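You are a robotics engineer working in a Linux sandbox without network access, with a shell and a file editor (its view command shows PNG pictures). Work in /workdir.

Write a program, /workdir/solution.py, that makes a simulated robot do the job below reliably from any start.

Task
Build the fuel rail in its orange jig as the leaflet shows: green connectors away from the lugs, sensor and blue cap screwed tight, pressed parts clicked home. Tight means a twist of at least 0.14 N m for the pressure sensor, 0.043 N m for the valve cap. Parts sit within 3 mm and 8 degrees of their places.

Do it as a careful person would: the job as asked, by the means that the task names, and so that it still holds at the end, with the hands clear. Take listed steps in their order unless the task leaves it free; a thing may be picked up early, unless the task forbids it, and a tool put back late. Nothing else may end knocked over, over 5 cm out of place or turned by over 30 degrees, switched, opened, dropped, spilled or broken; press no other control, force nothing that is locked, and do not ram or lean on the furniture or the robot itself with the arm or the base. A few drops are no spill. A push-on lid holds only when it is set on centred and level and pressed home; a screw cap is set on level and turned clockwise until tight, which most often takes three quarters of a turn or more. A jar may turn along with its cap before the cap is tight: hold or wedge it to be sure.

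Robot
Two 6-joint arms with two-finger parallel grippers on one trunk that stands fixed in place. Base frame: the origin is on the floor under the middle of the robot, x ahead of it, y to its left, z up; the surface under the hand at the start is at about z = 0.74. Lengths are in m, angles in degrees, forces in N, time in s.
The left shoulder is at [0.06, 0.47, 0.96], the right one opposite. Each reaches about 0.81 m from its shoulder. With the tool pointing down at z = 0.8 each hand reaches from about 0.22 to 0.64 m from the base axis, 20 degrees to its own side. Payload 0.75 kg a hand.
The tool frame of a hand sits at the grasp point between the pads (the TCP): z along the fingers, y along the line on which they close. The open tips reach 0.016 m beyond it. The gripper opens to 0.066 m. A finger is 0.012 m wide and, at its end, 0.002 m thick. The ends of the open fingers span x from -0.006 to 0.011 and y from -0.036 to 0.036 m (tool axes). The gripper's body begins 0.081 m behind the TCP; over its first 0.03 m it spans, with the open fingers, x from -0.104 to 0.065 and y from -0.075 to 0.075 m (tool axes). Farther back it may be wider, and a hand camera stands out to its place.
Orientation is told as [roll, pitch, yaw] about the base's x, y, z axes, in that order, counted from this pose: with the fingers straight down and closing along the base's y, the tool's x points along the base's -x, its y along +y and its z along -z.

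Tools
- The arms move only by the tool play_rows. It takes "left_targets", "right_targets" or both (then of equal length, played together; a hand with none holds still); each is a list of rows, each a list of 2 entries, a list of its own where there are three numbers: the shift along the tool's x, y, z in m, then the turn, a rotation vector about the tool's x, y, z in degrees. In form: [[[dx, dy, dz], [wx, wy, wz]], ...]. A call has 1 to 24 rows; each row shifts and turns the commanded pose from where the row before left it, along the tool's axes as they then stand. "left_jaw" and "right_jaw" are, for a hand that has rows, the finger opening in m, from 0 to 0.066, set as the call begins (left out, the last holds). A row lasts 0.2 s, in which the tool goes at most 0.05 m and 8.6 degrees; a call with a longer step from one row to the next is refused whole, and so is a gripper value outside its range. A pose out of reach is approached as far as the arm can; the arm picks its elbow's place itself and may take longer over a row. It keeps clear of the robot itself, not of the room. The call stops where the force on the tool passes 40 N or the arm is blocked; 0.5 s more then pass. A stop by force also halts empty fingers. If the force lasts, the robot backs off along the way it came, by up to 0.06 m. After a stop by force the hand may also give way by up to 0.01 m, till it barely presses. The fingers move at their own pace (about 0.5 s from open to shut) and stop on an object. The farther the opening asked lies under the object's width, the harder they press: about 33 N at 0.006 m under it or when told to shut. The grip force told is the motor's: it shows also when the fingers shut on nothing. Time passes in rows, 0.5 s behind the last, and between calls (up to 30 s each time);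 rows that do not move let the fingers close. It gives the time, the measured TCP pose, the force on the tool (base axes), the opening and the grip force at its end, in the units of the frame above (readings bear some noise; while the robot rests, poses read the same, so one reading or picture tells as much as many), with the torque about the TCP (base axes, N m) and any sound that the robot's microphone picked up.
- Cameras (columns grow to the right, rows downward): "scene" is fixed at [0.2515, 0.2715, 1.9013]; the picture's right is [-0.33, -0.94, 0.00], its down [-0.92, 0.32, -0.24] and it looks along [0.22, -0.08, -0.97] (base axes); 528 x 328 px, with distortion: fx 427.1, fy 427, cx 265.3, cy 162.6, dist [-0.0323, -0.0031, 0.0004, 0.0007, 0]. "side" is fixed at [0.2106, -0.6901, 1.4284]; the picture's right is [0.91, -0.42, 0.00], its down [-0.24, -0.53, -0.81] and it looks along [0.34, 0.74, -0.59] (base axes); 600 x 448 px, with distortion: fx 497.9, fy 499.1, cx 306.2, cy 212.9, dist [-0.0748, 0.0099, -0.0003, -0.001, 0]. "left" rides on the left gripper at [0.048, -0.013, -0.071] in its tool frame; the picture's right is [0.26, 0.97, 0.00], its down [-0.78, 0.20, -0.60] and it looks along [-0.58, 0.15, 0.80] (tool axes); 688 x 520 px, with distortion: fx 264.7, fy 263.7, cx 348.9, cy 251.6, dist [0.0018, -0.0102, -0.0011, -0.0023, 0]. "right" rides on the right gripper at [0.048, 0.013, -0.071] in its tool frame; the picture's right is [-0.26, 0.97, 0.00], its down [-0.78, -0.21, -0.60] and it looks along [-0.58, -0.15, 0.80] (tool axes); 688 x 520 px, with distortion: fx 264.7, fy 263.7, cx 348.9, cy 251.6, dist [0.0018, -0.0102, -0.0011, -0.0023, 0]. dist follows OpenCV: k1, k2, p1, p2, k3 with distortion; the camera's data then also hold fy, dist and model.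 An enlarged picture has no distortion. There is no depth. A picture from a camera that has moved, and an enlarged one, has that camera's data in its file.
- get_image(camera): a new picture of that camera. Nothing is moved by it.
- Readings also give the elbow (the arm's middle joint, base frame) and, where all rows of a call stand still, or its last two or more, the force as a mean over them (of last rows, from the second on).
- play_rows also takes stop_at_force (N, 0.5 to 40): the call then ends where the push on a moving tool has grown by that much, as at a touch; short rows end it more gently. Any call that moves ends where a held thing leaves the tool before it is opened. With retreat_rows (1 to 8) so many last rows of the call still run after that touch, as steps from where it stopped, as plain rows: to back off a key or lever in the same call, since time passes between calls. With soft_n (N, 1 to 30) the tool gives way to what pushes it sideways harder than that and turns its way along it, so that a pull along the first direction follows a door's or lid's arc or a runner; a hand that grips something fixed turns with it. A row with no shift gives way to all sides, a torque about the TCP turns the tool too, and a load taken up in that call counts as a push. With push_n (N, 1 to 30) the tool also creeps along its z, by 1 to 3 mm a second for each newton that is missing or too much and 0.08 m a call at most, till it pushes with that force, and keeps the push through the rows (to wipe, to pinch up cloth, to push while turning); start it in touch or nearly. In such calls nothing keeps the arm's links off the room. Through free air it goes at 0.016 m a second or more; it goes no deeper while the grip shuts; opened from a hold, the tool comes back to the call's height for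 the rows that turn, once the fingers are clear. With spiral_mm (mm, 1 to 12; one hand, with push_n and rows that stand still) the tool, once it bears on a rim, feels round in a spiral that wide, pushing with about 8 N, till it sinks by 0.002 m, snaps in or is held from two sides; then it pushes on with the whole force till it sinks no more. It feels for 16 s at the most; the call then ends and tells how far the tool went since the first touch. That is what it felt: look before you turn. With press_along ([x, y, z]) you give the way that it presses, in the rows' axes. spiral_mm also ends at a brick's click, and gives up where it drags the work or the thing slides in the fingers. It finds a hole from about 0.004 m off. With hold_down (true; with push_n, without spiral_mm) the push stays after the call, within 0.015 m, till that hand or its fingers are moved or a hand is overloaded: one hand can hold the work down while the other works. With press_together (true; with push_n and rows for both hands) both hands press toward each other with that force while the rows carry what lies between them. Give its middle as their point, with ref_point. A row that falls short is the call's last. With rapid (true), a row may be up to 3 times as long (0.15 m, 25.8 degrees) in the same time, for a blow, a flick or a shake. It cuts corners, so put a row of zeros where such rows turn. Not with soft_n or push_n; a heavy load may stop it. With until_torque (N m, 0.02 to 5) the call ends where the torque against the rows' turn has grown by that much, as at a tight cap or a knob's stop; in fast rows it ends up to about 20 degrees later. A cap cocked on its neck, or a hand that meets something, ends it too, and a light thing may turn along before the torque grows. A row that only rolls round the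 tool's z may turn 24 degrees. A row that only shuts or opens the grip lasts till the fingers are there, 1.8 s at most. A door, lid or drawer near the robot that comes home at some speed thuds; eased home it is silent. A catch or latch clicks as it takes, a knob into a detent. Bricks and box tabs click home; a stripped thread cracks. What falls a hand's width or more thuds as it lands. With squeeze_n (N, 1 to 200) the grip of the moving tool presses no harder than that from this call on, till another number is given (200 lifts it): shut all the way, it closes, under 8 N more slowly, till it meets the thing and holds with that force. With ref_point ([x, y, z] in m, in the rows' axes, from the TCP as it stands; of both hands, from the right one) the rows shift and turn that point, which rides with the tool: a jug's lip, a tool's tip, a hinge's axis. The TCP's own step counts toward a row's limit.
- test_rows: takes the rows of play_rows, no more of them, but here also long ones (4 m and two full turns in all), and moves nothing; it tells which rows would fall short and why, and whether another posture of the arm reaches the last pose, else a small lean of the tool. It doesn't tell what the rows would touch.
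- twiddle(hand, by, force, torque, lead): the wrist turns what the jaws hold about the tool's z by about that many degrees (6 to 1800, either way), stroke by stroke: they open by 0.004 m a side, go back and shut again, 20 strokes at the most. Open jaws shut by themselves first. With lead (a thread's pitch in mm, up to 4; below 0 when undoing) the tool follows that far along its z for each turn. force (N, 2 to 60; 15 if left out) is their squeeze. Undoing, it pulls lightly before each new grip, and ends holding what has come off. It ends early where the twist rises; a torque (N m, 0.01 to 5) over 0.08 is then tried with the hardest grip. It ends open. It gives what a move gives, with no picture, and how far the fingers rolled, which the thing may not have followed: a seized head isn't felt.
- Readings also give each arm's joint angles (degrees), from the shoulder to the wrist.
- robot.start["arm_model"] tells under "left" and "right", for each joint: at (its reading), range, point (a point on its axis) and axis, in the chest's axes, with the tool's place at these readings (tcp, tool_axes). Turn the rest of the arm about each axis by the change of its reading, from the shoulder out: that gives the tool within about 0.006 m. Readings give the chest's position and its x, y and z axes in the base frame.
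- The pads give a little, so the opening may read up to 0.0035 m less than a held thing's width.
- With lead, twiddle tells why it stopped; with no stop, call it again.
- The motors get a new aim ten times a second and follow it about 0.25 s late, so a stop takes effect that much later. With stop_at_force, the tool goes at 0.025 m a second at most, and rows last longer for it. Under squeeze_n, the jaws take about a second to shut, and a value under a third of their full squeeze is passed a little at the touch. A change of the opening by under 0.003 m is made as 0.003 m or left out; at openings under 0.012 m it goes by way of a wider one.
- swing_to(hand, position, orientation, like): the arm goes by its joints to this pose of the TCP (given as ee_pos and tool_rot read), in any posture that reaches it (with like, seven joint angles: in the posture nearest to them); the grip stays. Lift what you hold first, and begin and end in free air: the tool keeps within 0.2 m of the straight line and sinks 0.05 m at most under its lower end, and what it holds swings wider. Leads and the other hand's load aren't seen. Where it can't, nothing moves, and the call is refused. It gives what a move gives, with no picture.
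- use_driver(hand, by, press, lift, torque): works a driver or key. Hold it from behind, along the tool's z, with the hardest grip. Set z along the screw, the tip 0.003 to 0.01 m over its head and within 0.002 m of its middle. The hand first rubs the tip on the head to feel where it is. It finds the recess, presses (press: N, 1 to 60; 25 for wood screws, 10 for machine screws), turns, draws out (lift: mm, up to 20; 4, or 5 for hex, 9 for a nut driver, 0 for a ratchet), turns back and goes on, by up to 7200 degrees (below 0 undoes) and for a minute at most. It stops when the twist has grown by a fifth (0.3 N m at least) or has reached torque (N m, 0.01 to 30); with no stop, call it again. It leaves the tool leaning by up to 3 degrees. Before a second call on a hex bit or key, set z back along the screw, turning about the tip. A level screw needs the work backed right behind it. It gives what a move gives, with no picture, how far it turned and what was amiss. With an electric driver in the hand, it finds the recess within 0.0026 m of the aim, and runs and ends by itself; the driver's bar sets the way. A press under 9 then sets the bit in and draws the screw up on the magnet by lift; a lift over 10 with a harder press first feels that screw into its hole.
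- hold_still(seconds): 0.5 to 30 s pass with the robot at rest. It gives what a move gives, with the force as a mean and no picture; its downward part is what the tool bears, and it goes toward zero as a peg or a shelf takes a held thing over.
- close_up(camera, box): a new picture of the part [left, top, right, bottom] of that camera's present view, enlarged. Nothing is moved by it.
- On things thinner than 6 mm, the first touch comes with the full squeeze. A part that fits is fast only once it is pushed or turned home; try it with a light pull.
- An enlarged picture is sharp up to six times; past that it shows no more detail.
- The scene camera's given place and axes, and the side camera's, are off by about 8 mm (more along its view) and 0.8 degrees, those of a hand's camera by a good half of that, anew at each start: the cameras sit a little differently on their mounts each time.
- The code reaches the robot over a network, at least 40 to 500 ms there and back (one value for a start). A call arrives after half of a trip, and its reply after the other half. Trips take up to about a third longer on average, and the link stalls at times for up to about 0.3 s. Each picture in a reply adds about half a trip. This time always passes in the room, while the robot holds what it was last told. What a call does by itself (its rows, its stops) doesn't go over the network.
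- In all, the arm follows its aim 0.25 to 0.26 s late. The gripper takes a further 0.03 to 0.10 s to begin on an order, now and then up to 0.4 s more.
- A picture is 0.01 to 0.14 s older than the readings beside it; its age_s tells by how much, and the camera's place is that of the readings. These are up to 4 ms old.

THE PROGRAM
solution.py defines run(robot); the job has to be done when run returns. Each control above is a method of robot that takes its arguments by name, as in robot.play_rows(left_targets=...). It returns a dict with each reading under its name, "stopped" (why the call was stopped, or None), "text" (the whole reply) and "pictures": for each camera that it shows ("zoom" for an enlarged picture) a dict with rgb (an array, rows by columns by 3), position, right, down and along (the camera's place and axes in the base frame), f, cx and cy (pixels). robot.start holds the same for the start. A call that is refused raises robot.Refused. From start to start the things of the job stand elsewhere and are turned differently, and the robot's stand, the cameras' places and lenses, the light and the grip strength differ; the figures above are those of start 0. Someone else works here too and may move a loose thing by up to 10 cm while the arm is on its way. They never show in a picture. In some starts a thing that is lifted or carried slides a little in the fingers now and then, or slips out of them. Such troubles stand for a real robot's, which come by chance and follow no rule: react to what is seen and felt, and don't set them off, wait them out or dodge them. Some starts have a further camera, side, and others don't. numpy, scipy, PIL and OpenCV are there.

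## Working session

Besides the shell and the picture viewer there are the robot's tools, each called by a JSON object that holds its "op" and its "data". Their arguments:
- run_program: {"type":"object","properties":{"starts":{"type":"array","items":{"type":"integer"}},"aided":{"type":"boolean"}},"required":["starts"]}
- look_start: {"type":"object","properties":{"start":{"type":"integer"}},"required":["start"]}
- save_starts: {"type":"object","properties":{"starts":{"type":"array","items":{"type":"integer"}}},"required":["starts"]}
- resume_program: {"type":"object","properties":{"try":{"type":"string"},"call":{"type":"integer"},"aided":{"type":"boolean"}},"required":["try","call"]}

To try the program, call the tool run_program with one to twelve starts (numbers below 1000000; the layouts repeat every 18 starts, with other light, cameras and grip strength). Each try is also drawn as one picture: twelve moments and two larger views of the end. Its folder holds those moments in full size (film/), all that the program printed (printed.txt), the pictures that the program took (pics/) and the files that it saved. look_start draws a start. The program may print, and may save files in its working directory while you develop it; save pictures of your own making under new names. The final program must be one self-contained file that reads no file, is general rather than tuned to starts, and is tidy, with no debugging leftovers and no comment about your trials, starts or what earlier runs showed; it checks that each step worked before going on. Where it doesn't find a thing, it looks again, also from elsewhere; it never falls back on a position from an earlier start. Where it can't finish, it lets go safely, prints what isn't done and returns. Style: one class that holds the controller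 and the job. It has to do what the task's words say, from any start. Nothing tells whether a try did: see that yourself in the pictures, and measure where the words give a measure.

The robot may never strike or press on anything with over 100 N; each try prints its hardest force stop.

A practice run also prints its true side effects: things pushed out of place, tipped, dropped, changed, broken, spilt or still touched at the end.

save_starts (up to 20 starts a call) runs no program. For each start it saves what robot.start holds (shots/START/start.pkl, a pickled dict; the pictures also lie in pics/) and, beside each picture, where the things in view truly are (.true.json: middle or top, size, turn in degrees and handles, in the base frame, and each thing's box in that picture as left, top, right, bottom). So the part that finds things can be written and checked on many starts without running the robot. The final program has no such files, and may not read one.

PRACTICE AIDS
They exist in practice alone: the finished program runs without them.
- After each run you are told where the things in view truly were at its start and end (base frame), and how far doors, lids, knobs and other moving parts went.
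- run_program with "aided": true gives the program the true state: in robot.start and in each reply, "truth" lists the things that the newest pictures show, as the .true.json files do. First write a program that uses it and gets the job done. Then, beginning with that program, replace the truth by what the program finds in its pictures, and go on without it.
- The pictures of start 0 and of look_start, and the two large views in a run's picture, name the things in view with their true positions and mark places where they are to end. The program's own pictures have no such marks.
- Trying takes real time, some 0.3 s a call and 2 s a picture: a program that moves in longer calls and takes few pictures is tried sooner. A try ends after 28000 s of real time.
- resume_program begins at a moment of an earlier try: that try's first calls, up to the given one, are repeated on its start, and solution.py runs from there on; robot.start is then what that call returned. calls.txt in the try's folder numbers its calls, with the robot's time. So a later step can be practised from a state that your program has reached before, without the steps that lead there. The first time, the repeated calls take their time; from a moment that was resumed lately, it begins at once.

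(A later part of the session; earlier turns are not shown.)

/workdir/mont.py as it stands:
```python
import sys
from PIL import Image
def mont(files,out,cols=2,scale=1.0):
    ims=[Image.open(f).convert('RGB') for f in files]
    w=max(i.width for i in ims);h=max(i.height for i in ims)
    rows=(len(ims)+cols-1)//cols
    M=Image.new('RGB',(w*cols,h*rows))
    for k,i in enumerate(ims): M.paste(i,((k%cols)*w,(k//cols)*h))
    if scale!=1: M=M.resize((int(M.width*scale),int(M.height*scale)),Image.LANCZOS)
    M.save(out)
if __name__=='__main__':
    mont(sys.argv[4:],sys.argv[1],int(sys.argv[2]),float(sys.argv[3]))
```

View /workdir/tmp/a.png

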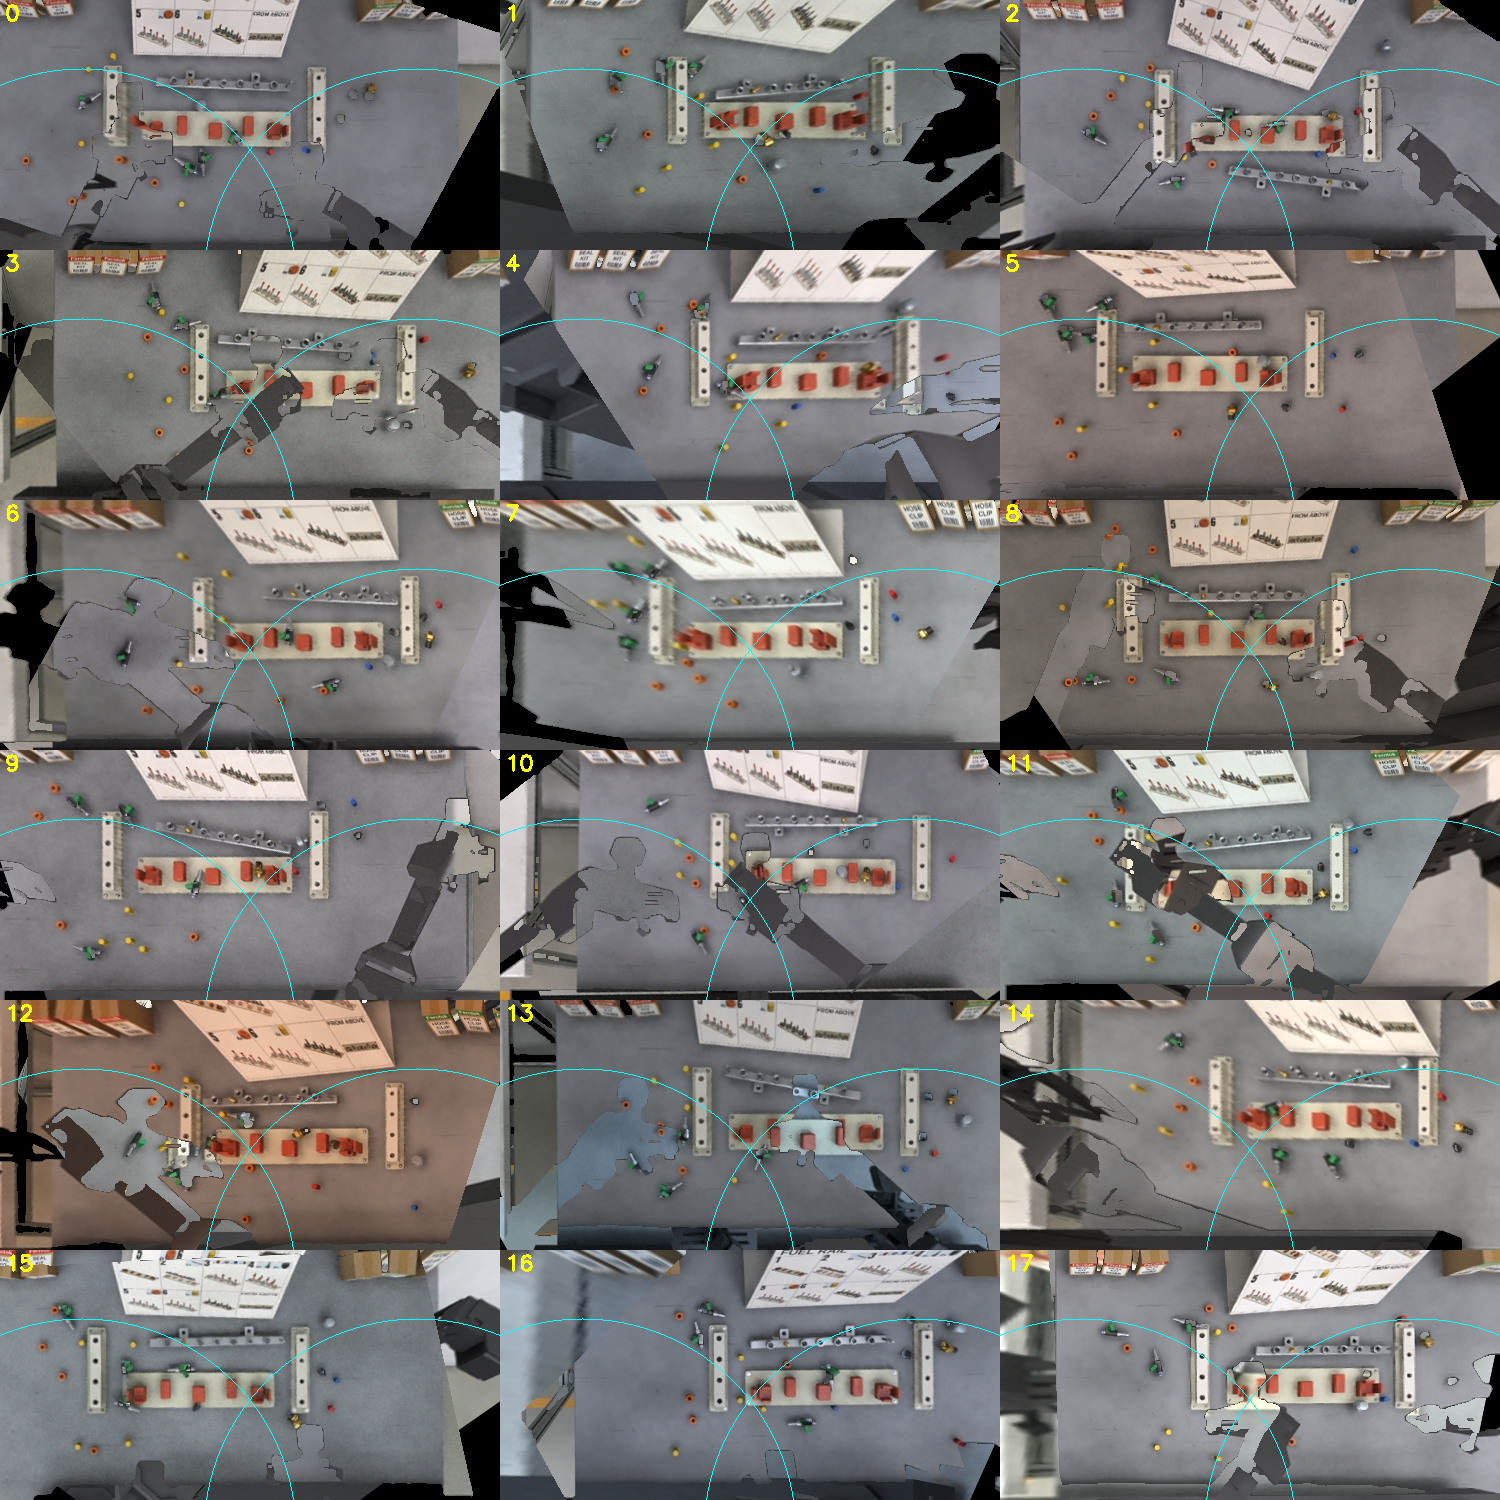

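```bash
cd /workdir; mkdir -p dev; cat > dev/kin.py <<'EOF'
import numpy as np
from scipy.spatial.transform import Rotation as Rot
R0=np.diag([-1.0,1.0,-1.0])
SIDE={'left':-1.0,'right':1.0}
def rot(ax,a):
    c,s=np.cos(a),np.sin(a)
    if ax==0: return np.array([[1,0,0],[0,c,-s],[0,s,c]])
    if ax==1: return np.array([[c,0,s],[0,1,0],[-s,0,c]])
    return np.array([[c,-s,0],[s,c,0],[0,0,1]])
def rv(v): return Rot.from_rotvec(v).as_matrix()
def logR(R): return Rot.from_matrix(R).as_rotvec()
def T_(R,p):
    T=np.eye(4);T[:3,:3]=R;T[:3,3]=p;return T
def inv(T): return T_(T[:3,:3].T,-T[:3,:3].T@T[:3,3])
def rpy2R(a): return Rot.from_euler('xyz',a,degrees=True).as_matrix()@R0
def R2rpy(R): return Rot.from_matrix(R@R0).as_euler('xyz',degrees=True)
UP=np.array([0.06,0,0.3]);FORE=0.3;HAND=0.1997
def shoulder(h): return np.array([0.06,-0.47*SIDE[h],0.96])
def fk(h,q,full=False):
    s=SIDE[h];p0=shoulder(h)
    R1=rot(2,s*q[0]);R2=R1@rot(1,q[1]);e=p0+R2@UP
    R3=R2@rot(1,q[2]);w=e+R3[:,2]*FORE
    R4=R3@rot(2,s*q[3]);R5=R4@rot(1,q[4]);R6=R5@rot(2,s*q[5])
    T=T_(R6,w+R6[:,2]*HAND)
    if full:
        ax=np.array([s*R1[:,2],R1[:,1],R1[:,1],s*R3[:,2],R4[:,1],s*R5[:,2]])
        return T,ax,np.array([p0,p0,e,w,w,w])
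    return T
def jac(h,q):
    T,ax,pt=fk(h,q,True)
    return np.vstack([np.cross(ax,T[:3,3]-pt).T,ax.T])
def ik(h,T):
    s=SIDE[h];d=T[:3,3]-T[:3,2]*HAND-shoulder(h)
    r=np.hypot(d[0],d[1]);L=np.hypot(r,d[2]);U=np.hypot(.06,.3);o=np.arctan2(.06,.3)
    c=(L*L-U*U-FORE*FORE)/(2*U*FORE)
    if abs(c)>1: return None
    b=np.arccos(c);a=np.arctan2(r,d[2])-np.arctan2(FORE*np.sin(b),U+FORE*c)
    q=[s*np.arctan2(d[1],d[0]),a-o,b+o]
    M=(rot(2,s*q[0])@rot(1,q[1]+q[2])).T@T[:3,:3]
    return np.array(q+[s*np.arctan2(M[1,2],M[0,2]),np.arccos(np.clip(M[2,2],-1,1)),s*np.arctan2(M[2,1],-M[2,0])])
def readT(r,h): return T_(rpy2R(r[h+'_tool_rot']),r[h+'_ee_pos'])
def readq(r,h):
    q0=np.radians(np.delete(r[h+'_joint angles'],2));T=readT(r,h)
    F=fk(h,q0);J=jac(h,q0)
    W=np.array([1/0.00008]*3+[1/0.0006]*3)
    e=np.r_[T[:3,3]-F[:3,3],logR(T[:3,:3]@F[:3,:3].T)]
    A=np.vstack([J*W[:,None],np.eye(6)/0.0006])
    return q0+np.linalg.lstsq(A,np.r_[e*W,np.zeros(6)],rcond=None)[0]
def camT(p): return T_(np.array([p['right'],p['down'],p['along']]).T,p['position'])
def proj(p,P,T=None):
    T=camT(p) if T is None else T
    d=(np.asarray(P)-T[:3,3])@T[:3,:3]; x=d[...,0]/d[...,2];y=d[...,1]/d[...,2]
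    k=p.get('dist')
    if k is not None:
        r2=x*x+y*y; g=1+k[0]*r2+k[1]*r2*r2
        x,y=x*g+2*k[2]*x*y+k[3]*(r2+2*x*x), y*g+k[2]*(r2+2*y*y)+2*k[3]*x*y
    return np.stack([x*p['f']+p['cx'],y*p.get('fy',p['f'])+p['cy']],-1)
EOF
python3 - <<'EOF'
import sys;sys.path.insert(0,'dev')
from kin import *
import pickle
np.set_printoptions(precision=4,suppress=True,linewidth=200)
for s in range(0,18,3):
    d=pickle.load(open(f'shots/{s}/start.pkl','rb'))
    for h in SIDE:
        m=d['arm_model'][h]
        q=np.radians(np.delete(m['at'],2)); T=fk(h,q); Tr=readT(d,h)
        X=inv(Tr)@camT(d['pictures'][h])
        print(s,h,m['point'][1],(T[:3,3]-Tr[:3,3])*1000,np.degrees(logR(T[:3,:3].T@Tr[:3,:3])),np.abs(ik(h,T)-q).max()<1e-6,X[:3,3],X[:3,2],d['pictures'][h]['cx'],d['pictures'][h]['dist'][:2])
EOF
```

```text
0 left [0.06, 0.47, 0.0] [ 0.5154 -0.3232 -0.1314] [ 0.0288 -0.0007 -0.1073] True [ 0.0478 -0.0132 -0.0711] [-0.5774  0.1522  0.8021] 348.9 [ 0.0018 -0.0102]
0 right [0.06, -0.47, 0.0] [ 0.052   0.1113 -0.2985] [ 0.0194 -0.0505 -0.0009] True [ 0.0479  0.0124 -0.0704] [-0.5767 -0.1532  0.8024] 348.9 [ 0.0018 -0.0102]
3 left [0.06, 0.47, 0.0] [ 0.2774 -0.3546 -0.0807] [ 0.0267 -0.0829 -0.0459] True [ 0.0482 -0.0122 -0.0715] [-0.5741  0.1539  0.8041] 348.9 [ 0.0018 -0.0102]
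3 right [0.06, -0.47, 0.0] [-0.0434  0.2969 -0.1305] [ 0.0057 -0.0085  0.0487] True [ 0.0485  0.0127 -0.0706] [-0.5755 -0.152   0.8035] 348.9 [ 0.0018 -0.0102]
6 left [0.06, 0.47, 0.0] [ 0.1353 -0.1147 -0.0831] [ 0.0086 -0.0048 -0.0271] True [ 0.0478 -0.0133 -0.0716] [-0.577   0.1541  0.8021] 348.9 [ 0.0018 -0.0102]
6 right [0.06, -0.47, 0.0] [ 0.0808  0.266  -0.2486] [-0.0446 -0.004   0.0869] True [ 0.0476  0.0125 -0.0703] [-0.5777 -0.1516  0.8021] 348.9 [ 0.0018 -0.0102]
9 left [0.06, 0.47, 0.0] [ 0.3746 -0.3247  0.2378] [ 0.0454 -0.0683 -0.0572] True [ 0.0473 -0.0125 -0.0717] [-0.5759  0.1514  0.8034] 348.9 [ 0.0018 -0.0102]
9 right [0.06, -0.47, 0.0] [ 0.1433 -0.4075  0.086 ] [-0.0308 -0.0557  0.0733] True [ 0.0477  0.0128 -0.0706] [-0.5764 -0.1549  0.8024] 348.9 [ 0.0018 -0.0102]
12 left [0.06, 0.47, 0.0] [ 0.3056 -0.4494  0.139 ] [-0.0421 -0.0427 -0.0478] True [ 0.0473 -0.0128 -0.0716] [-0.5778  0.1515  0.8019] 348.9 [ 0.0018 -0.0102]
12 right [0.06, -0.47, 0.0] [0.1203 0.1183 0.0825] [-0.0241 -0.0088  0.0929] True [ 0.0477  0.0126 -0.0708] [-0.5782 -0.1533  0.8014] 348.9 [ 0.0018 -0.0102]
15 left [0.06, 0.47, 0.0] [ 0.2175 -0.1476  0.0456] [-0.0036 -0.0406  0.0014] True [ 0.0488 -0.0132 -0.0715] [-0.5771  0.1541  0.802 ] 348.9 [ 0.0018 -0.0102]
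15 right [0.06, -0.47, 0.0] [ 0.0748  0.2806 -0.0405] [-0.0071 -0.0753  0.0356] True [ 0.0465  0.012  -0.0682] [-0.577  -0.1523  0.8024] 348.9 [ 0.0018 -0.0102]
```

```bash
cd /workdir; cat > dev/rig.py <<'EOF'
import sys,pickle,time
from kin import *
class Rig:
    def __init__(s,robot):
        s.robot=robot; s.r=robot.start; s.log=[]; s.cmd={h:readT(s.r,h) for h in SIDE}; s.n=0
    def call(s,name,tag='',**k):
        t=time.time()
        r=getattr(s.robot,name)(**k)
        if 'left_ee_pos' in r: s.r=r
        s.n+=1
        s.log.append(dict(name=name,tag=tag,args=k,r=r,last={a:b for a,b in s.r.items() if a!='pictures'},cmd={h:v.copy() for h,v in s.cmd.items()},dt=time.time()-t))
        return r
    def save(s): pickle.dump(s.log,open('log.pkl','wb'))
    def swing(s,h,T,tag=''):
        q=ik(h,T)
        if q is None: print('unreach',tag); return None
        try:
            old=s.cmd[h]; s.cmd[h]=T.copy()
            return s.call('swing_to',tag,hand=h,position=list(map(float,T[:3,3])),orientation=list(map(float,R2rpy(T[:3,:3]))),like=list(map(float,np.insert(np.degrees(q),2,0))))
        except s.robot.Refused as e:
            s.cmd[h]=old; print('refused',tag,e); return None
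    def rows(s,h,Ts,tag='',**k):
        rows=[]
        for T in Ts:
            D=inv(s.cmd[h])@T; rows.append([list(map(float,D[:3,3])),list(map(float,np.degrees(logR(D[:3,:3]))))]); s.cmd[h]=T.copy()
        return s.call('play_rows',tag,**{h+'_targets':rows},**k)
    def line(s,h,T,step=0.04,extra=0,tag='',**k):
        A=s.cmd[h];w=logR(A[:3,:3].T@T[:3,:3]);n=max(1,int(np.ceil(max(np.linalg.norm(T[:3,3]-A[:3,3])/step,np.degrees(np.linalg.norm(w))/8))))
        return s.rows(h,[T_(A[:3,:3]@rv(w*i/n),A[:3,3]+(T[:3,3]-A[:3,3])*i/n) for i in range(1,n+1)]+[T]*extra,tag,**k)
    def pic(s,c,tag=''): return s.call('get_image',tag,camera=c)['pictures'][c]
    def zoom(s,c,uv,k,tag='',size=(688,520)):
        w,h=size[0]/k,size[1]/k
        x=min(max(uv[0]-w/2,0),size[0]-w);y=min(max(uv[1]-h/2,0),size[1]-h)
        return s.call('close_up',tag,camera=c,box=[x,y,x+w,y+h])['pictures']['zoom']
def pose(p,rpy): return T_(rpy2R(rpy),p)
EOF
cat > solution.py <<'EOF'
import sys; sys.path.insert(0,'/workdir/dev')
from rig import *
def run(robot):
    g=Rig(robot)
    try:
        for h,p in (('left',[0.45,0.25,0.85]),('right',[0.4,-0.4,0.85])):
            T=pose(p,[0,0,0]); g.swing(h,T,'s'); q=ik(h,T)
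            g.call('hold_still','h',seconds=2)
            for j in range(6):
                for d in (3,3,2,1,0,-1,-2,-3,0):
                    qq=q.copy(); qq[j]+=np.radians(d); g.line(h,fk(h,qq),tag=f'j{j} {d}')
                if h=='right' and j==2: break
            g.call('hold_still','h',seconds=5)
    finally: g.save()
EOF
```

```text
(no output)
```

{"op": "run_program", "data": {"starts": [0,1,2]}}

```text
start 0: the program ran to its end; ended at 111 s after 87 calls; force stops 0; side effects: none; picture: runs/004_start0/film.png
truly, at the start (base frame, m): fuel rail middle [0.651, 0.078, 0.769], turned -92.0 degrees; cushion ring middle [0.419, 0.633, 0.745], turned -69.0 degrees; nozzle cap middle [0.299, 0.193, 0.749], turned 174.0 degrees; cushion ring middle [0.304, 0.501, 0.745], turned -59.0 degrees; nozzle cap middle [0.716, 0.389, 0.749], turned -104.0 degrees; cushion ring middle [0.407, 0.381, 0.745], turned 162.0 degrees; nozzle cap middle [0.467, 0.475, 0.749], turned -146.0 degrees; cushion ring middle [0.358, 0.268, 0.745], turned 109.0 degrees; nozzle cap middle [0.678, 0.458, 0.749], turned 116.0 degrees; fuel injector middle [0.4, 0.186, 0.748], turned 147.0 degrees; fuel injector middle [0.495, 0.054, 0.756], turned 116.0 degrees; fuel injector middle [0.597, 0.461, 0.748], turned 35.0 degrees; fuel injector middle [0.419, 0.126, 0.748], turned -84.0 degrees; pressure sensor middle [0.621, -0.342, 0.752], turned -95.0 degrees; pulse damper middle [0.577, 0.14, 0.756], turned -104.0 degrees; mounting bush middle [0.612, -0.294, 0.749], turned -178.0 degrees
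truly, at the end (base frame, m): fuel rail middle [0.651, 0.078, 0.769], turned -92.0 degrees; cushion ring middle [0.419, 0.633, 0.745], turned -69.0 degrees; nozzle cap middle [0.299, 0.193, 0.749], turned 174.0 degrees; cushion ring middle [0.304, 0.501, 0.745], turned -59.0 degrees; nozzle cap middle [0.716, 0.389, 0.749], turned -104.0 degrees; cushion ring middle [0.407, 0.381, 0.745], turned 162.0 degrees; nozzle cap middle [0.467, 0.475, 0.749], turned -146.0 degrees; cushion ring middle [0.358, 0.268, 0.745], turned 109.0 degrees; nozzle cap middle [0.678, 0.458, 0.749], turned 116.0 degrees; fuel injector middle [0.4, 0.186, 0.748], turned 147.0 degrees; fuel injector middle [0.495, 0.054, 0.756], turned 116.0 degrees; fuel injector middle [0.597, 0.461, 0.748], turned 35.0 degrees; fuel injector middle [0.419, 0.126, 0.748], turned -84.0 degrees; pressure sensor middle [0.621, -0.342, 0.752], turned -95.0 degrees; pulse damper middle [0.577, 0.14, 0.756], turned -104.0 degrees; mounting bush middle [0.612, -0.294, 0.749], turned -178.0 degrees

start 1: the program ran to its end; ended at 99 s after 87 calls; force stops 0; side effects: none; picture: runs/004_start1/film.png
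truly, at the start (base frame, m): fuel rail middle [0.61, -0.098, 0.769], turned -85.0 degrees; cushion ring middle [0.706, 0.337, 0.745], turned 21.0 degrees; nozzle cap middle [0.316, 0.298, 0.749], turned 48.0 degrees; cushion ring middle [0.346, 0.007, 0.745], turned -109.0 degrees; nozzle cap middle [0.442, 0.09, 0.749], turned 139.0 degrees; cushion ring middle [0.473, 0.275, 0.745], turned -174.0 degrees; nozzle cap middle [0.379, 0.223, 0.749], turned -84.0 degrees; cushion ring middle [0.601, 0.365, 0.745], turned -126.0 degrees; nozzle cap middle [0.578, 0.132, 0.749], turned 121.0 degrees; fuel injector middle [0.669, 0.14, 0.748], turned 49.0 degrees; fuel injector middle [0.651, 0.227, 0.751], turned 93.0 degrees; fuel injector middle [0.463, 0.396, 0.748], turned 53.0 degrees; fuel injector middle [0.615, 0.357, 0.756], turned -25.0 degrees; pressure sensor middle [0.456, -0.051, 0.755], turned 135.0 degrees; pulse damper middle [0.386, -0.077, 0.756], turned 119.0 degrees; mounting bush middle [0.468, -0.105, 0.757], turned -45.0 degrees
truly, at the end (base frame, m): fuel rail middle [0.61, -0.098, 0.769], turned -85.0 degrees; cushion ring middle [0.706, 0.337, 0.745], turned 21.0 degrees; nozzle cap middle [0.316, 0.298, 0.749], turned 48.0 degrees; cushion ring middle [0.346, 0.007, 0.745], turned -109.0 degrees; nozzle cap middle [0.442, 0.09, 0.749], turned 139.0 degrees; cushion ring middle [0.473, 0.275, 0.745], turned -174.0 degrees; nozzle cap middle [0.379, 0.223, 0.749], turned -84.0 degrees; cushion ring middle [0.601, 0.365, 0.745], turned -126.0 degrees; nozzle cap middle [0.578, 0.132, 0.749], turned 121.0 degrees; fuel injector middle [0.669, 0.14, 0.748], turned 49.0 degrees; fuel injector middle [0.651, 0.227, 0.751], turned 93.0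 degrees; fuel injector middle [0.463, 0.396, 0.748], turned 53.0 degrees; fuel injector middle [0.615, 0.357, 0.756], turned -25.0 degrees; pressure sensor middle [0.456, -0.051, 0.755], turned 135.0 degrees; pulse damper middle [0.386, -0.077, 0.756], turned 119.0 degrees; mounting bush middle [0.468, -0.105, 0.757], turned -45.0 degrees

start 2: the program ran to its end; ended at 94 s after 87 calls; force stops 0; side effects: none; picture: runs/004_start2/film.png
truly, at the start (base frame, m): fuel rail middle [0.322, -0.128, 0.769], turned 83.0 degrees; cushion ring middle [0.51, 0.439, 0.745], turned 75.0 degrees; nozzle cap middle [0.483, 0.305, 0.749], turned 152.0 degrees; cushion ring middle [0.376, 0.104, 0.745], turned 160.0 degrees; nozzle cap middle [0.544, 0.284, 0.749], turned 179.0 degrees; cushion ring middle [0.568, 0.39, 0.745], turned 162.0 degrees; nozzle cap middle [0.396, 0.183, 0.749], turned 133.0 degrees; cushion ring middle [0.647, 0.279, 0.745], turned -80.0 degrees; nozzle cap middle [0.616, 0.357, 0.749], turned 0.0 degrees; fuel injector middle [0.477, -0.069, 0.756], turned -174.0 degrees; fuel injector middle [0.46, 0.432, 0.748], turned -29.0 degrees; fuel injector middle [0.32, 0.215, 0.748], turned -167.0 degrees; fuel injector middle [0.521, 0.069, 0.754], turned -6.0 degrees; pressure sensor middle [0.512, -0.226, 0.76], turned 141.0 degrees; pulse damper middle [0.707, -0.382, 0.756], turned 86.0 degrees; mounting bush middle [0.462, 0.002, 0.757], turned -146.0 degrees
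truly, at the end (base frame, m): fuel rail middle [0.322, -0.128, 0.769], turned 83.0 degrees; cushion ring middle [0.51, 0.439, 0.745], turned 75.0 degrees; nozzle cap middle [0.483, 0.305, 0.749], turned 152.0 degrees; cushion ring middle [0.376, 0.104, 0.745], turned 160.0 degrees; nozzle cap middle [0.544, 0.284, 0.749], turned 179.0 degrees; cushion ring middle [0.568, 0.39, 0.745], turned 162.0 degrees; nozzle cap middle [0.396, 0.183, 0.749], turned 133.0 degrees; cushion ring middle [0.647, 0.279, 0.745], turned -80.0 degrees; nozzle cap middle [0.616, 0.357, 0.749], turned 0.0 degrees; fuel injector middle [0.477, -0.069, 0.756], turned -174.0 degrees; fuel injector middle [0.46, 0.432, 0.748], turned -29.0 degrees; fuel injector middle [0.32, 0.215, 0.748], turned -167.0 degrees; fuel injector middle [0.521, 0.069, 0.754], turned -6.0 degrees; pressure sensor middle [0.512, -0.226, 0.76], turned 141.0 degrees; pulse damper middle [0.707, -0.382, 0.756], turned 86.0 degrees; mounting bush middle [0.462, 0.002, 0.757], turned -146.0 degrees
```

```bash
cd /workdir; ls -la --time-style=full-iso runs/*/log.pkl runs/*/solution.py | tail -8
```

```text
-rw-r--r-- 1 agent agent    868 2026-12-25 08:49:33.319996113 +0000 runs/002_start0/solution.py
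-rw-r--r-- 1 agent agent   1964 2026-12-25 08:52:17.224921854 +0000 runs/003_start0/solution.py
-rw-r--r-- 1 agent agent 217476 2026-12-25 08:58:12.315808719 +0000 runs/004_start0/log.pkl
-rw-r--r-- 1 agent agent    571 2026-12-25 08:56:25.311059077 +0000 runs/004_start0/solution.py
-rw-r--r-- 1 agent agent 217376 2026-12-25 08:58:03.216755921 +0000 runs/004_start1/log.pkl
-rw-r--r-- 1 agent agent    571 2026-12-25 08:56:32.325014158 +0000 runs/004_start1/solution.py
-rw-r--r-- 1 agent agent 217836 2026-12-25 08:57:58.948755765 +0000 runs/004_start2/log.pkl
-rw-r--r-- 1 agent agent    571 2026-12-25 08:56:27.570628722 +0000 runs/004_start2/solution.py
```

```bash
cd /workdir; cat > tmp/an1.py <<'EOF'
import sys;sys.path.insert(0,'dev')
from kin import *
import pickle
np.set_printoptions(precision=2,suppress=True,linewidth=200)
for s in (0,1,2):
    L=pickle.load(open(f'runs/004_start{s}/log.pkl','rb'))
    print('start',s,np.mean([e['dt'] for e in L]))
    row=[]
    for e in L:
        a=e['args']; h='left' if ('left_targets' in a or a.get('hand')=='left') else 'right'
        if e['name']=='hold_still': h=hl
        hl=h
        qc=ik(h,e['cmd'][h]); q=readq(e['r'],h)
        if e['tag'][0]=='j':
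            j=int(e['tag'][1]); J=jac(h,q); tau=J.T@np.r_[e['r'][h+'_wrist_force'],e['r'][h+'_torque']]
            row.append('%5.2f(%5.2f)'%(np.degrees(q-qc)[j],tau[j]))
            if len(row)==9: print(h[0],j,' '.join(row)); row=[]
        else: print(e['tag'],np.degrees(q-qc))
EOF
python3 tmp/an1.py
```

```text
start 0 1.2157085161099488
s [-0.2   0.21 -0.24  0.02  0.56 -0.22]
h [-0.17  0.31 -0.07 -0.    0.37 -0.2 ]
l 0 -0.17(-0.08) -0.04(-0.30)  0.27( 0.31)  0.06( 0.36)  0.25(-0.11)  0.31( 0.13)  0.28( 0.46)  0.24(-0.03) -0.17(-0.25)
l 1  0.06(-1.60)  0.21(-1.15)  1.21( 0.99)  2.21( 0.86)  2.51( 1.23)  2.73( 2.11)  2.68( 2.54)  2.64( 2.09) -0.04(-3.08)
l 2 -0.36(-1.90) -0.29(-1.96)  0.74( 3.30)  0.75( 5.10)  0.69( 5.08)  0.44( 4.64)  0.83( 5.00)  0.56( 5.33) -0.29(-2.79)
l 3 -0.29(-0.24) -0.12(-0.17)  0.30(-0.08)  0.13(-0.10)  0.42( 0.08)  0.19( 0.20)  0.41( 0.16)  0.49(-0.02) -0.19(-0.45)
l 4 -0.44(-0.14) -0.32( 0.33)  0.19( 0.22) -0.01(-0.50)  0.44( 1.42)  0.56( 1.57)  0.22( 0.39)  0.22( 0.36) -0.27( 1.05)
l 5 -0.31( 0.02) -0.30( 0.03)  0.63( 0.03)  0.09( 0.03)  0.42( 0.08) -0.18( 0.02) -0.02( 0.01)  0.43( 0.09) -0.04( 0.03)
h [ 0.04  0.81  0.25 -0.12 -0.03 -0.01]
s [ 0.21  2.22 -0.52  0.12  0.6   0.09]
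h [ 0.15  2.05 -0.3   0.12  0.52  0.11]
r 0 -0.12(-0.24) -0.02(-0.15)  0.39( 0.00)  0.55( 0.12)  0.39( 0.52)  0.38( 0.45)  0.29( 0.44)  0.23( 0.52) -0.25( 0.04)
r 1  0.20(-0.98)  0.30(-0.88)  1.33( 0.86)  2.15( 1.18)  2.29( 1.83)  2.19( 1.32)  2.30( 1.12)  2.17( 1.59) -0.26(-1.94)
r 2 -0.31(-2.35) -0.20(-2.25)  0.69( 4.85)  0.51( 5.56)  0.62( 4.65)  0.41( 5.00)  0.59( 4.95)  0.81( 4.63) -0.35(-2.78)
h [ 0.08  0.49 -0.13  0.01  0.25 -0.23]
start 1 1.0339386298738678
s [ 0.06  0.11 -0.16  0.28  0.25 -0.  ]
h [ 0.03  0.2  -0.03  0.28  0.15 -0.02]
l 0 -0.34( 0.01) -0.22(-0.36)  0.17( 0.27)  0.09( 0.14)  0.09(-0.11)  0.02( 0.24)  0.11( 0.09)  0.07( 0.41) -0.36( 0.00)
l 1  0.06(-1.75)  0.19(-0.99)  1.22( 0.77)  2.22( 1.13)  2.46( 0.36)  2.67( 1.69)  2.72( 2.10)  2.53( 0.31)  0.25(-1.46)
l 2 -0.07(-2.38)  0.05(-2.46)  0.45( 5.51)  0.83( 5.01)  0.57( 5.52)  0.80( 5.44)  0.54( 3.67)  0.54( 5.22) -0.43(-2.89)
l 3 -0.22( 0.03) -0.17(-0.18)  0.40( 0.11)  0.17(-0.16)  0.20(-0.03)  0.21(-0.12)  0.28( 0.14)  0.31( 0.06) -0.32(-0.08)
l 4 -0.41(-0.65) -0.34(-0.88)  0.54( 0.99)  0.44( 0.81)  0.25( 0.62)  0.64( 1.17)  0.46( 0.69)  0.27( 0.01) -0.41(-0.35)
l 5 -0.39(-0.04) -0.39(-0.06)  0.30( 0.01)  0.60( 0.01)  0.40( 0.03)  0.60(-0.04)  0.39( 0.00)  0.09(-0.01) -0.21(-0.09)
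h [-0.04  0.8   0.18 -0.02  0.   -0.13]
s [ 0.17  2.18 -0.5   0.05  0.53  0.2 ]
h [ 0.09  2.02 -0.23  0.05  0.4   0.11]
r 0 -0.13(-0.10) -0.06(-0.46)  0.27( 0.17)  0.32( 0.14)  0.00( 0.07)  0.26(-0.00)  0.11(-0.15)  0.09(-0.02) -0.22(-0.27)
r 1  0.05(-0.72)  0.14(-0.93)  1.13(-0.43)  2.12( 1.45)  2.17( 1.80)  2.15( 1.36)  2.09( 1.40)  1.95( 1.20) -0.10(-1.13)
r 2 -0.66(-2.27) -0.57(-2.22)  0.44( 5.17)  0.72( 5.08)  0.74( 4.42)  0.77( 4.87)  0.73( 5.18)  0.80( 4.68) -0.30(-2.68)
h [ 0.04  0.31 -0.09  0.04  0.13 -0.11]
start 2 1.0397820226077377
s [ 0.24  0.1  -0.14 -0.12  0.28  0.29]
h [ 0.14  0.21  0.15 -0.11  0.05  0.24]
l 0 -0.19( 0.18) -0.15(-0.33)  0.24( 0.09)  0.17( 0.12)  0.17( 0.02)  0.14( 0.22)  0.25( 0.47)  0.21( 0.67) -0.25(-0.06)
l 1  0.12(-1.27)  0.39( 0.13)  1.40( 0.61)  2.39( 1.28)  2.50( 0.89)  2.58( 2.26)  2.77( 2.52)  2.51( 0.40)  0.04(-1.73)
l 2 -0.17(-1.98) -0.14(-1.00)  0.21( 4.25)  0.57( 3.66)  0.38( 4.95)  0.72( 3.99)  0.63( 3.27)  0.39( 4.83) -0.46(-2.47)
l 3 -0.30( 0.12) -0.21(-0.09)  0.38( 0.13)  0.31( 0.20)  0.28( 0.10)  0.30( 0.06)  0.30( 0.07)  0.28( 0.12) -0.52(-0.16)
l 4 -0.35(-0.09) -0.24(-0.15)  0.27( 0.28)  0.29( 0.22)  0.18( 0.38)  0.50( 0.64)  0.18( 0.34)  0.14(-0.70) -0.34( 0.25)
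l 5 -0.21(-0.01) -0.21(-0.05)  0.29( 0.01)  0.29( 0.02)  0.29( 0.03)  0.30( 0.00)  0.20(-0.01)  0.20( 0.02) -0.30(-0.09)
h [ 0.02  0.82  0.27  0.09 -0.13 -0.23]
s [ 0.18  1.82 -0.08  0.23  0.08  0.2 ]
h [ 0.08  1.71  0.13  0.22 -0.17  0.1 ]
r 0 -0.25(-0.32) -0.14(-0.29)  0.26( 0.35)  0.26( 0.34)  0.26( 0.23)  0.25( 0.19)  0.18( 0.34)  0.42( 0.28) -0.42(-0.39)
r 1  0.12(-0.44)  0.20(-0.07)  1.19( 0.20)  2.16( 2.07)  2.06( 1.14)  2.22( 1.55)  1.96( 0.39)  2.08( 1.01)  0.07(-0.98)
r 2 -0.53(-2.73) -0.39(-2.37)  0.55( 4.38)  0.66( 4.75)  0.79( 4.17)  0.65( 4.75)  0.83( 4.27)  0.64( 4.74) -0.50(-2.68)
h [-0.    0.48 -0.11 -0.01  0.32  0.09]
```

```bash
cd /workdir; cat >> dev/rig.py <<'EOF'
CAM={'left':np.array([0.048,-0.013,-0.071]),'right':np.array([0.048,0.013,-0.071])}
def lookpose(h,P,dist,rpy,d=None):
    R=rpy2R(rpy)
    d=np.array([-0.2,0.05*-SIDE[h],0.98]) if d is None else np.array(d)
    d=d/np.linalg.norm(d)
    return T_(R,np.array(P)-R@(CAM[h]+d*dist))
def look(g,h,P,dist,rpy,zooms,tag):
    if g.swing(h,lookpose(h,P,dist,rpy),tag) is None: return
    p=g.pic(h,tag)
    for Q,k in zooms: g.zoom(h,proj(p,np.array(Q)),k,tag)
EOF
cat > solution.py <<'EOF'
import sys; sys.path.insert(0,'/workdir/dev')
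from rig import *
def run(robot):
    g=Rig(robot)
    try:
        g.swing('right',pose([0.3,-0.6,1.05],[0,0,0]))
        g.swing('left',pose([0.3,0.62,1.05],[0,0,0]))
        for c,sz in (('scene',(528,328)),('side',(600,448))):
            p=g.pic(c,c)
            for P in ([0.49,0.26,.76],[0.49,0.1,.76],[0.49,-0.06,.76],[0.645,0.21,.76],[0.645,0.08,.76],[0.645,-0.06,.76],[0.5,0.39,.76],[0.6,0.39,.76],[0.5,-0.19,.76],[0.61,-0.19,.76],[0.61,-0.32,.75]):
                g.zoom(c,proj(p,np.array(P)),6,c,sz)
        def L(h,P,dist,rpy,k,tag): look(g,h,P,dist,rpy,[(P,k)],tag)
        L('left',[0.41,0.16,0.748],0.17,[0,0,0],2.2,'inj')
        L('left',[0.4,0.186,0.748],0.15,[0,0,-60],3,'inj')
        L('left',[0.358,0.268,0.745],0.15,[0,0,0],4,'ring')
        L('left',[0.467,0.475,0.749],0.15,[0,-25,0],4,'ycap')
        L('left',[0.49,0.27,0.76],0.17,[0,0,0],2.5,'nest')
        L('left',[0.49,0.27,0.76],0.17,[0,-35,0],2.5,'nest')
        L('left',[0.47,0.39,0.76],0.15,[0,-10,0],3,'holder')
        L('left',[0.577,0.14,0.756],0.17,[0,-35,-30],3,'damper')
        L('left',[0.645,0.17,0.76],0.17,[0,-35,-30],2.5,'rail')
        L('left',[0.645,0.08,0.76],0.17,[0,-40,-30],2.5,'rail')
        g.swing('left',pose([0.3,0.62,1.05],[0,0,0]))
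        L('right',[0.64,-0.07,0.77],0.17,[0,-40,30],2.5,'rail')
        L('right',[0.621,-0.342,0.752],0.15,[0,-10,0],3,'sensor')
        L('right',[0.612,-0.294,0.749],0.15,[0,-10,0],4,'bush')
        L('right',[0.46,-0.19,0.76],0.17,[0,0,0],2.5,'holder')
        L('right',[0.49,-0.07,0.76],0.17,[0,-25,0],2.5,'nest')
    finally: g.save()
EOF
```

```text
(no output)
```

{"op": "run_program", "data": {"starts": [0]}}

```text
start 0: the program ran to its end; ended at 66 s after 72 calls; force stops 0; side effects: none; picture: runs/005_start0/film.png
truly, at the start (base frame, m): fuel rail middle [0.651, 0.078, 0.769], turned -92.0 degrees; cushion ring middle [0.419, 0.633, 0.745], turned -69.0 degrees; nozzle cap middle [0.299, 0.193, 0.749], turned 174.0 degrees; cushion ring middle [0.304, 0.501, 0.745], turned -59.0 degrees; nozzle cap middle [0.716, 0.389, 0.749], turned -104.0 degrees; cushion ring middle [0.407, 0.381, 0.745], turned 162.0 degrees; nozzle cap middle [0.467, 0.475, 0.749], turned -146.0 degrees; cushion ring middle [0.358, 0.268, 0.745], turned 109.0 degrees; nozzle cap middle [0.678, 0.458, 0.749], turned 116.0 degrees; fuel injector middle [0.4, 0.186, 0.748], turned 147.0 degrees; fuel injector middle [0.495, 0.054, 0.756], turned 116.0 degrees; fuel injector middle [0.597, 0.461, 0.748], turned 35.0 degrees; fuel injector middle [0.419, 0.126, 0.748], turned -84.0 degrees; pressure sensor middle [0.621, -0.342, 0.752], turned -95.0 degrees; pulse damper middle [0.577, 0.14, 0.756], turned -104.0 degrees; mounting bush middle [0.612, -0.294, 0.749], turned -178.0 degrees
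truly, at the end (base frame, m): fuel rail middle [0.651, 0.078, 0.769], turned -92.0 degrees; cushion ring middle [0.419, 0.633, 0.745], turned -69.0 degrees; nozzle cap middle [0.299, 0.193, 0.749], turned 174.0 degrees; cushion ring middle [0.304, 0.501, 0.745], turned -59.0 degrees; nozzle cap middle [0.716, 0.389, 0.749], turned -104.0 degrees; cushion ring middle [0.407, 0.381, 0.745], turned 162.0 degrees; nozzle cap middle [0.467, 0.475, 0.749], turned -146.0 degrees; cushion ring middle [0.358, 0.268, 0.745], turned 109.0 degrees; nozzle cap middle [0.678, 0.458, 0.749], turned 116.0 degrees; fuel injector middle [0.4, 0.186, 0.748], turned 147.0 degrees; fuel injector middle [0.495, 0.054, 0.756], turned 116.0 degrees; fuel injector middle [0.597, 0.461, 0.748], turned 35.0 degrees; fuel injector middle [0.419, 0.126, 0.748], turned -84.0 degrees; pressure sensor middle [0.621, -0.342, 0.752], turned -95.0 degrees; pulse damper middle [0.577, 0.14, 0.756], turned -104.0 degrees; mounting bush middle [0.612, -0.294, 0.749], turned -178.0 degrees
```

```bash
cd /workdir; D=$(ls -d runs/*/ | tail -1); cat $D/printed.txt; python3 - $D <<'EOF'
import sys,pickle,numpy as np
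from PIL import Image
L=pickle.load(open(sys.argv[1]+'/log.pkl','rb'))
Z=[(i,e) for i,e in enumerate(L) if e['name']=='close_up' and e['args']['camera'] in('left','right')]
for k,(i,e) in enumerate(Z): Image.fromarray(e['r']['pictures']['zoom']['rgb']).save(f'tmp/z{k:02d}.png'); print(k,i,e['tag'],end='; ')
print(np.mean([e['dt'] for i,e in Z]))
EOF
python3 mont.py tmp/a.png 3 0.8 tmp/z0[0-8].png;python3 mont.py tmp/b.png 3 0.8 tmp/z09.png tmp/z1*.png
```

```text
0 28 inj; 1 31 inj; 2 34 ring; 3 37 ycap; 4 40 nest; 5 43 nest; 6 46 holder; 7 49 damper; 8 52 rail; 9 55 rail; 10 59 rail; 11 62 sensor; 12 65 bush; 13 68 holder; 14 71 nest; 1.7624360879262289
```

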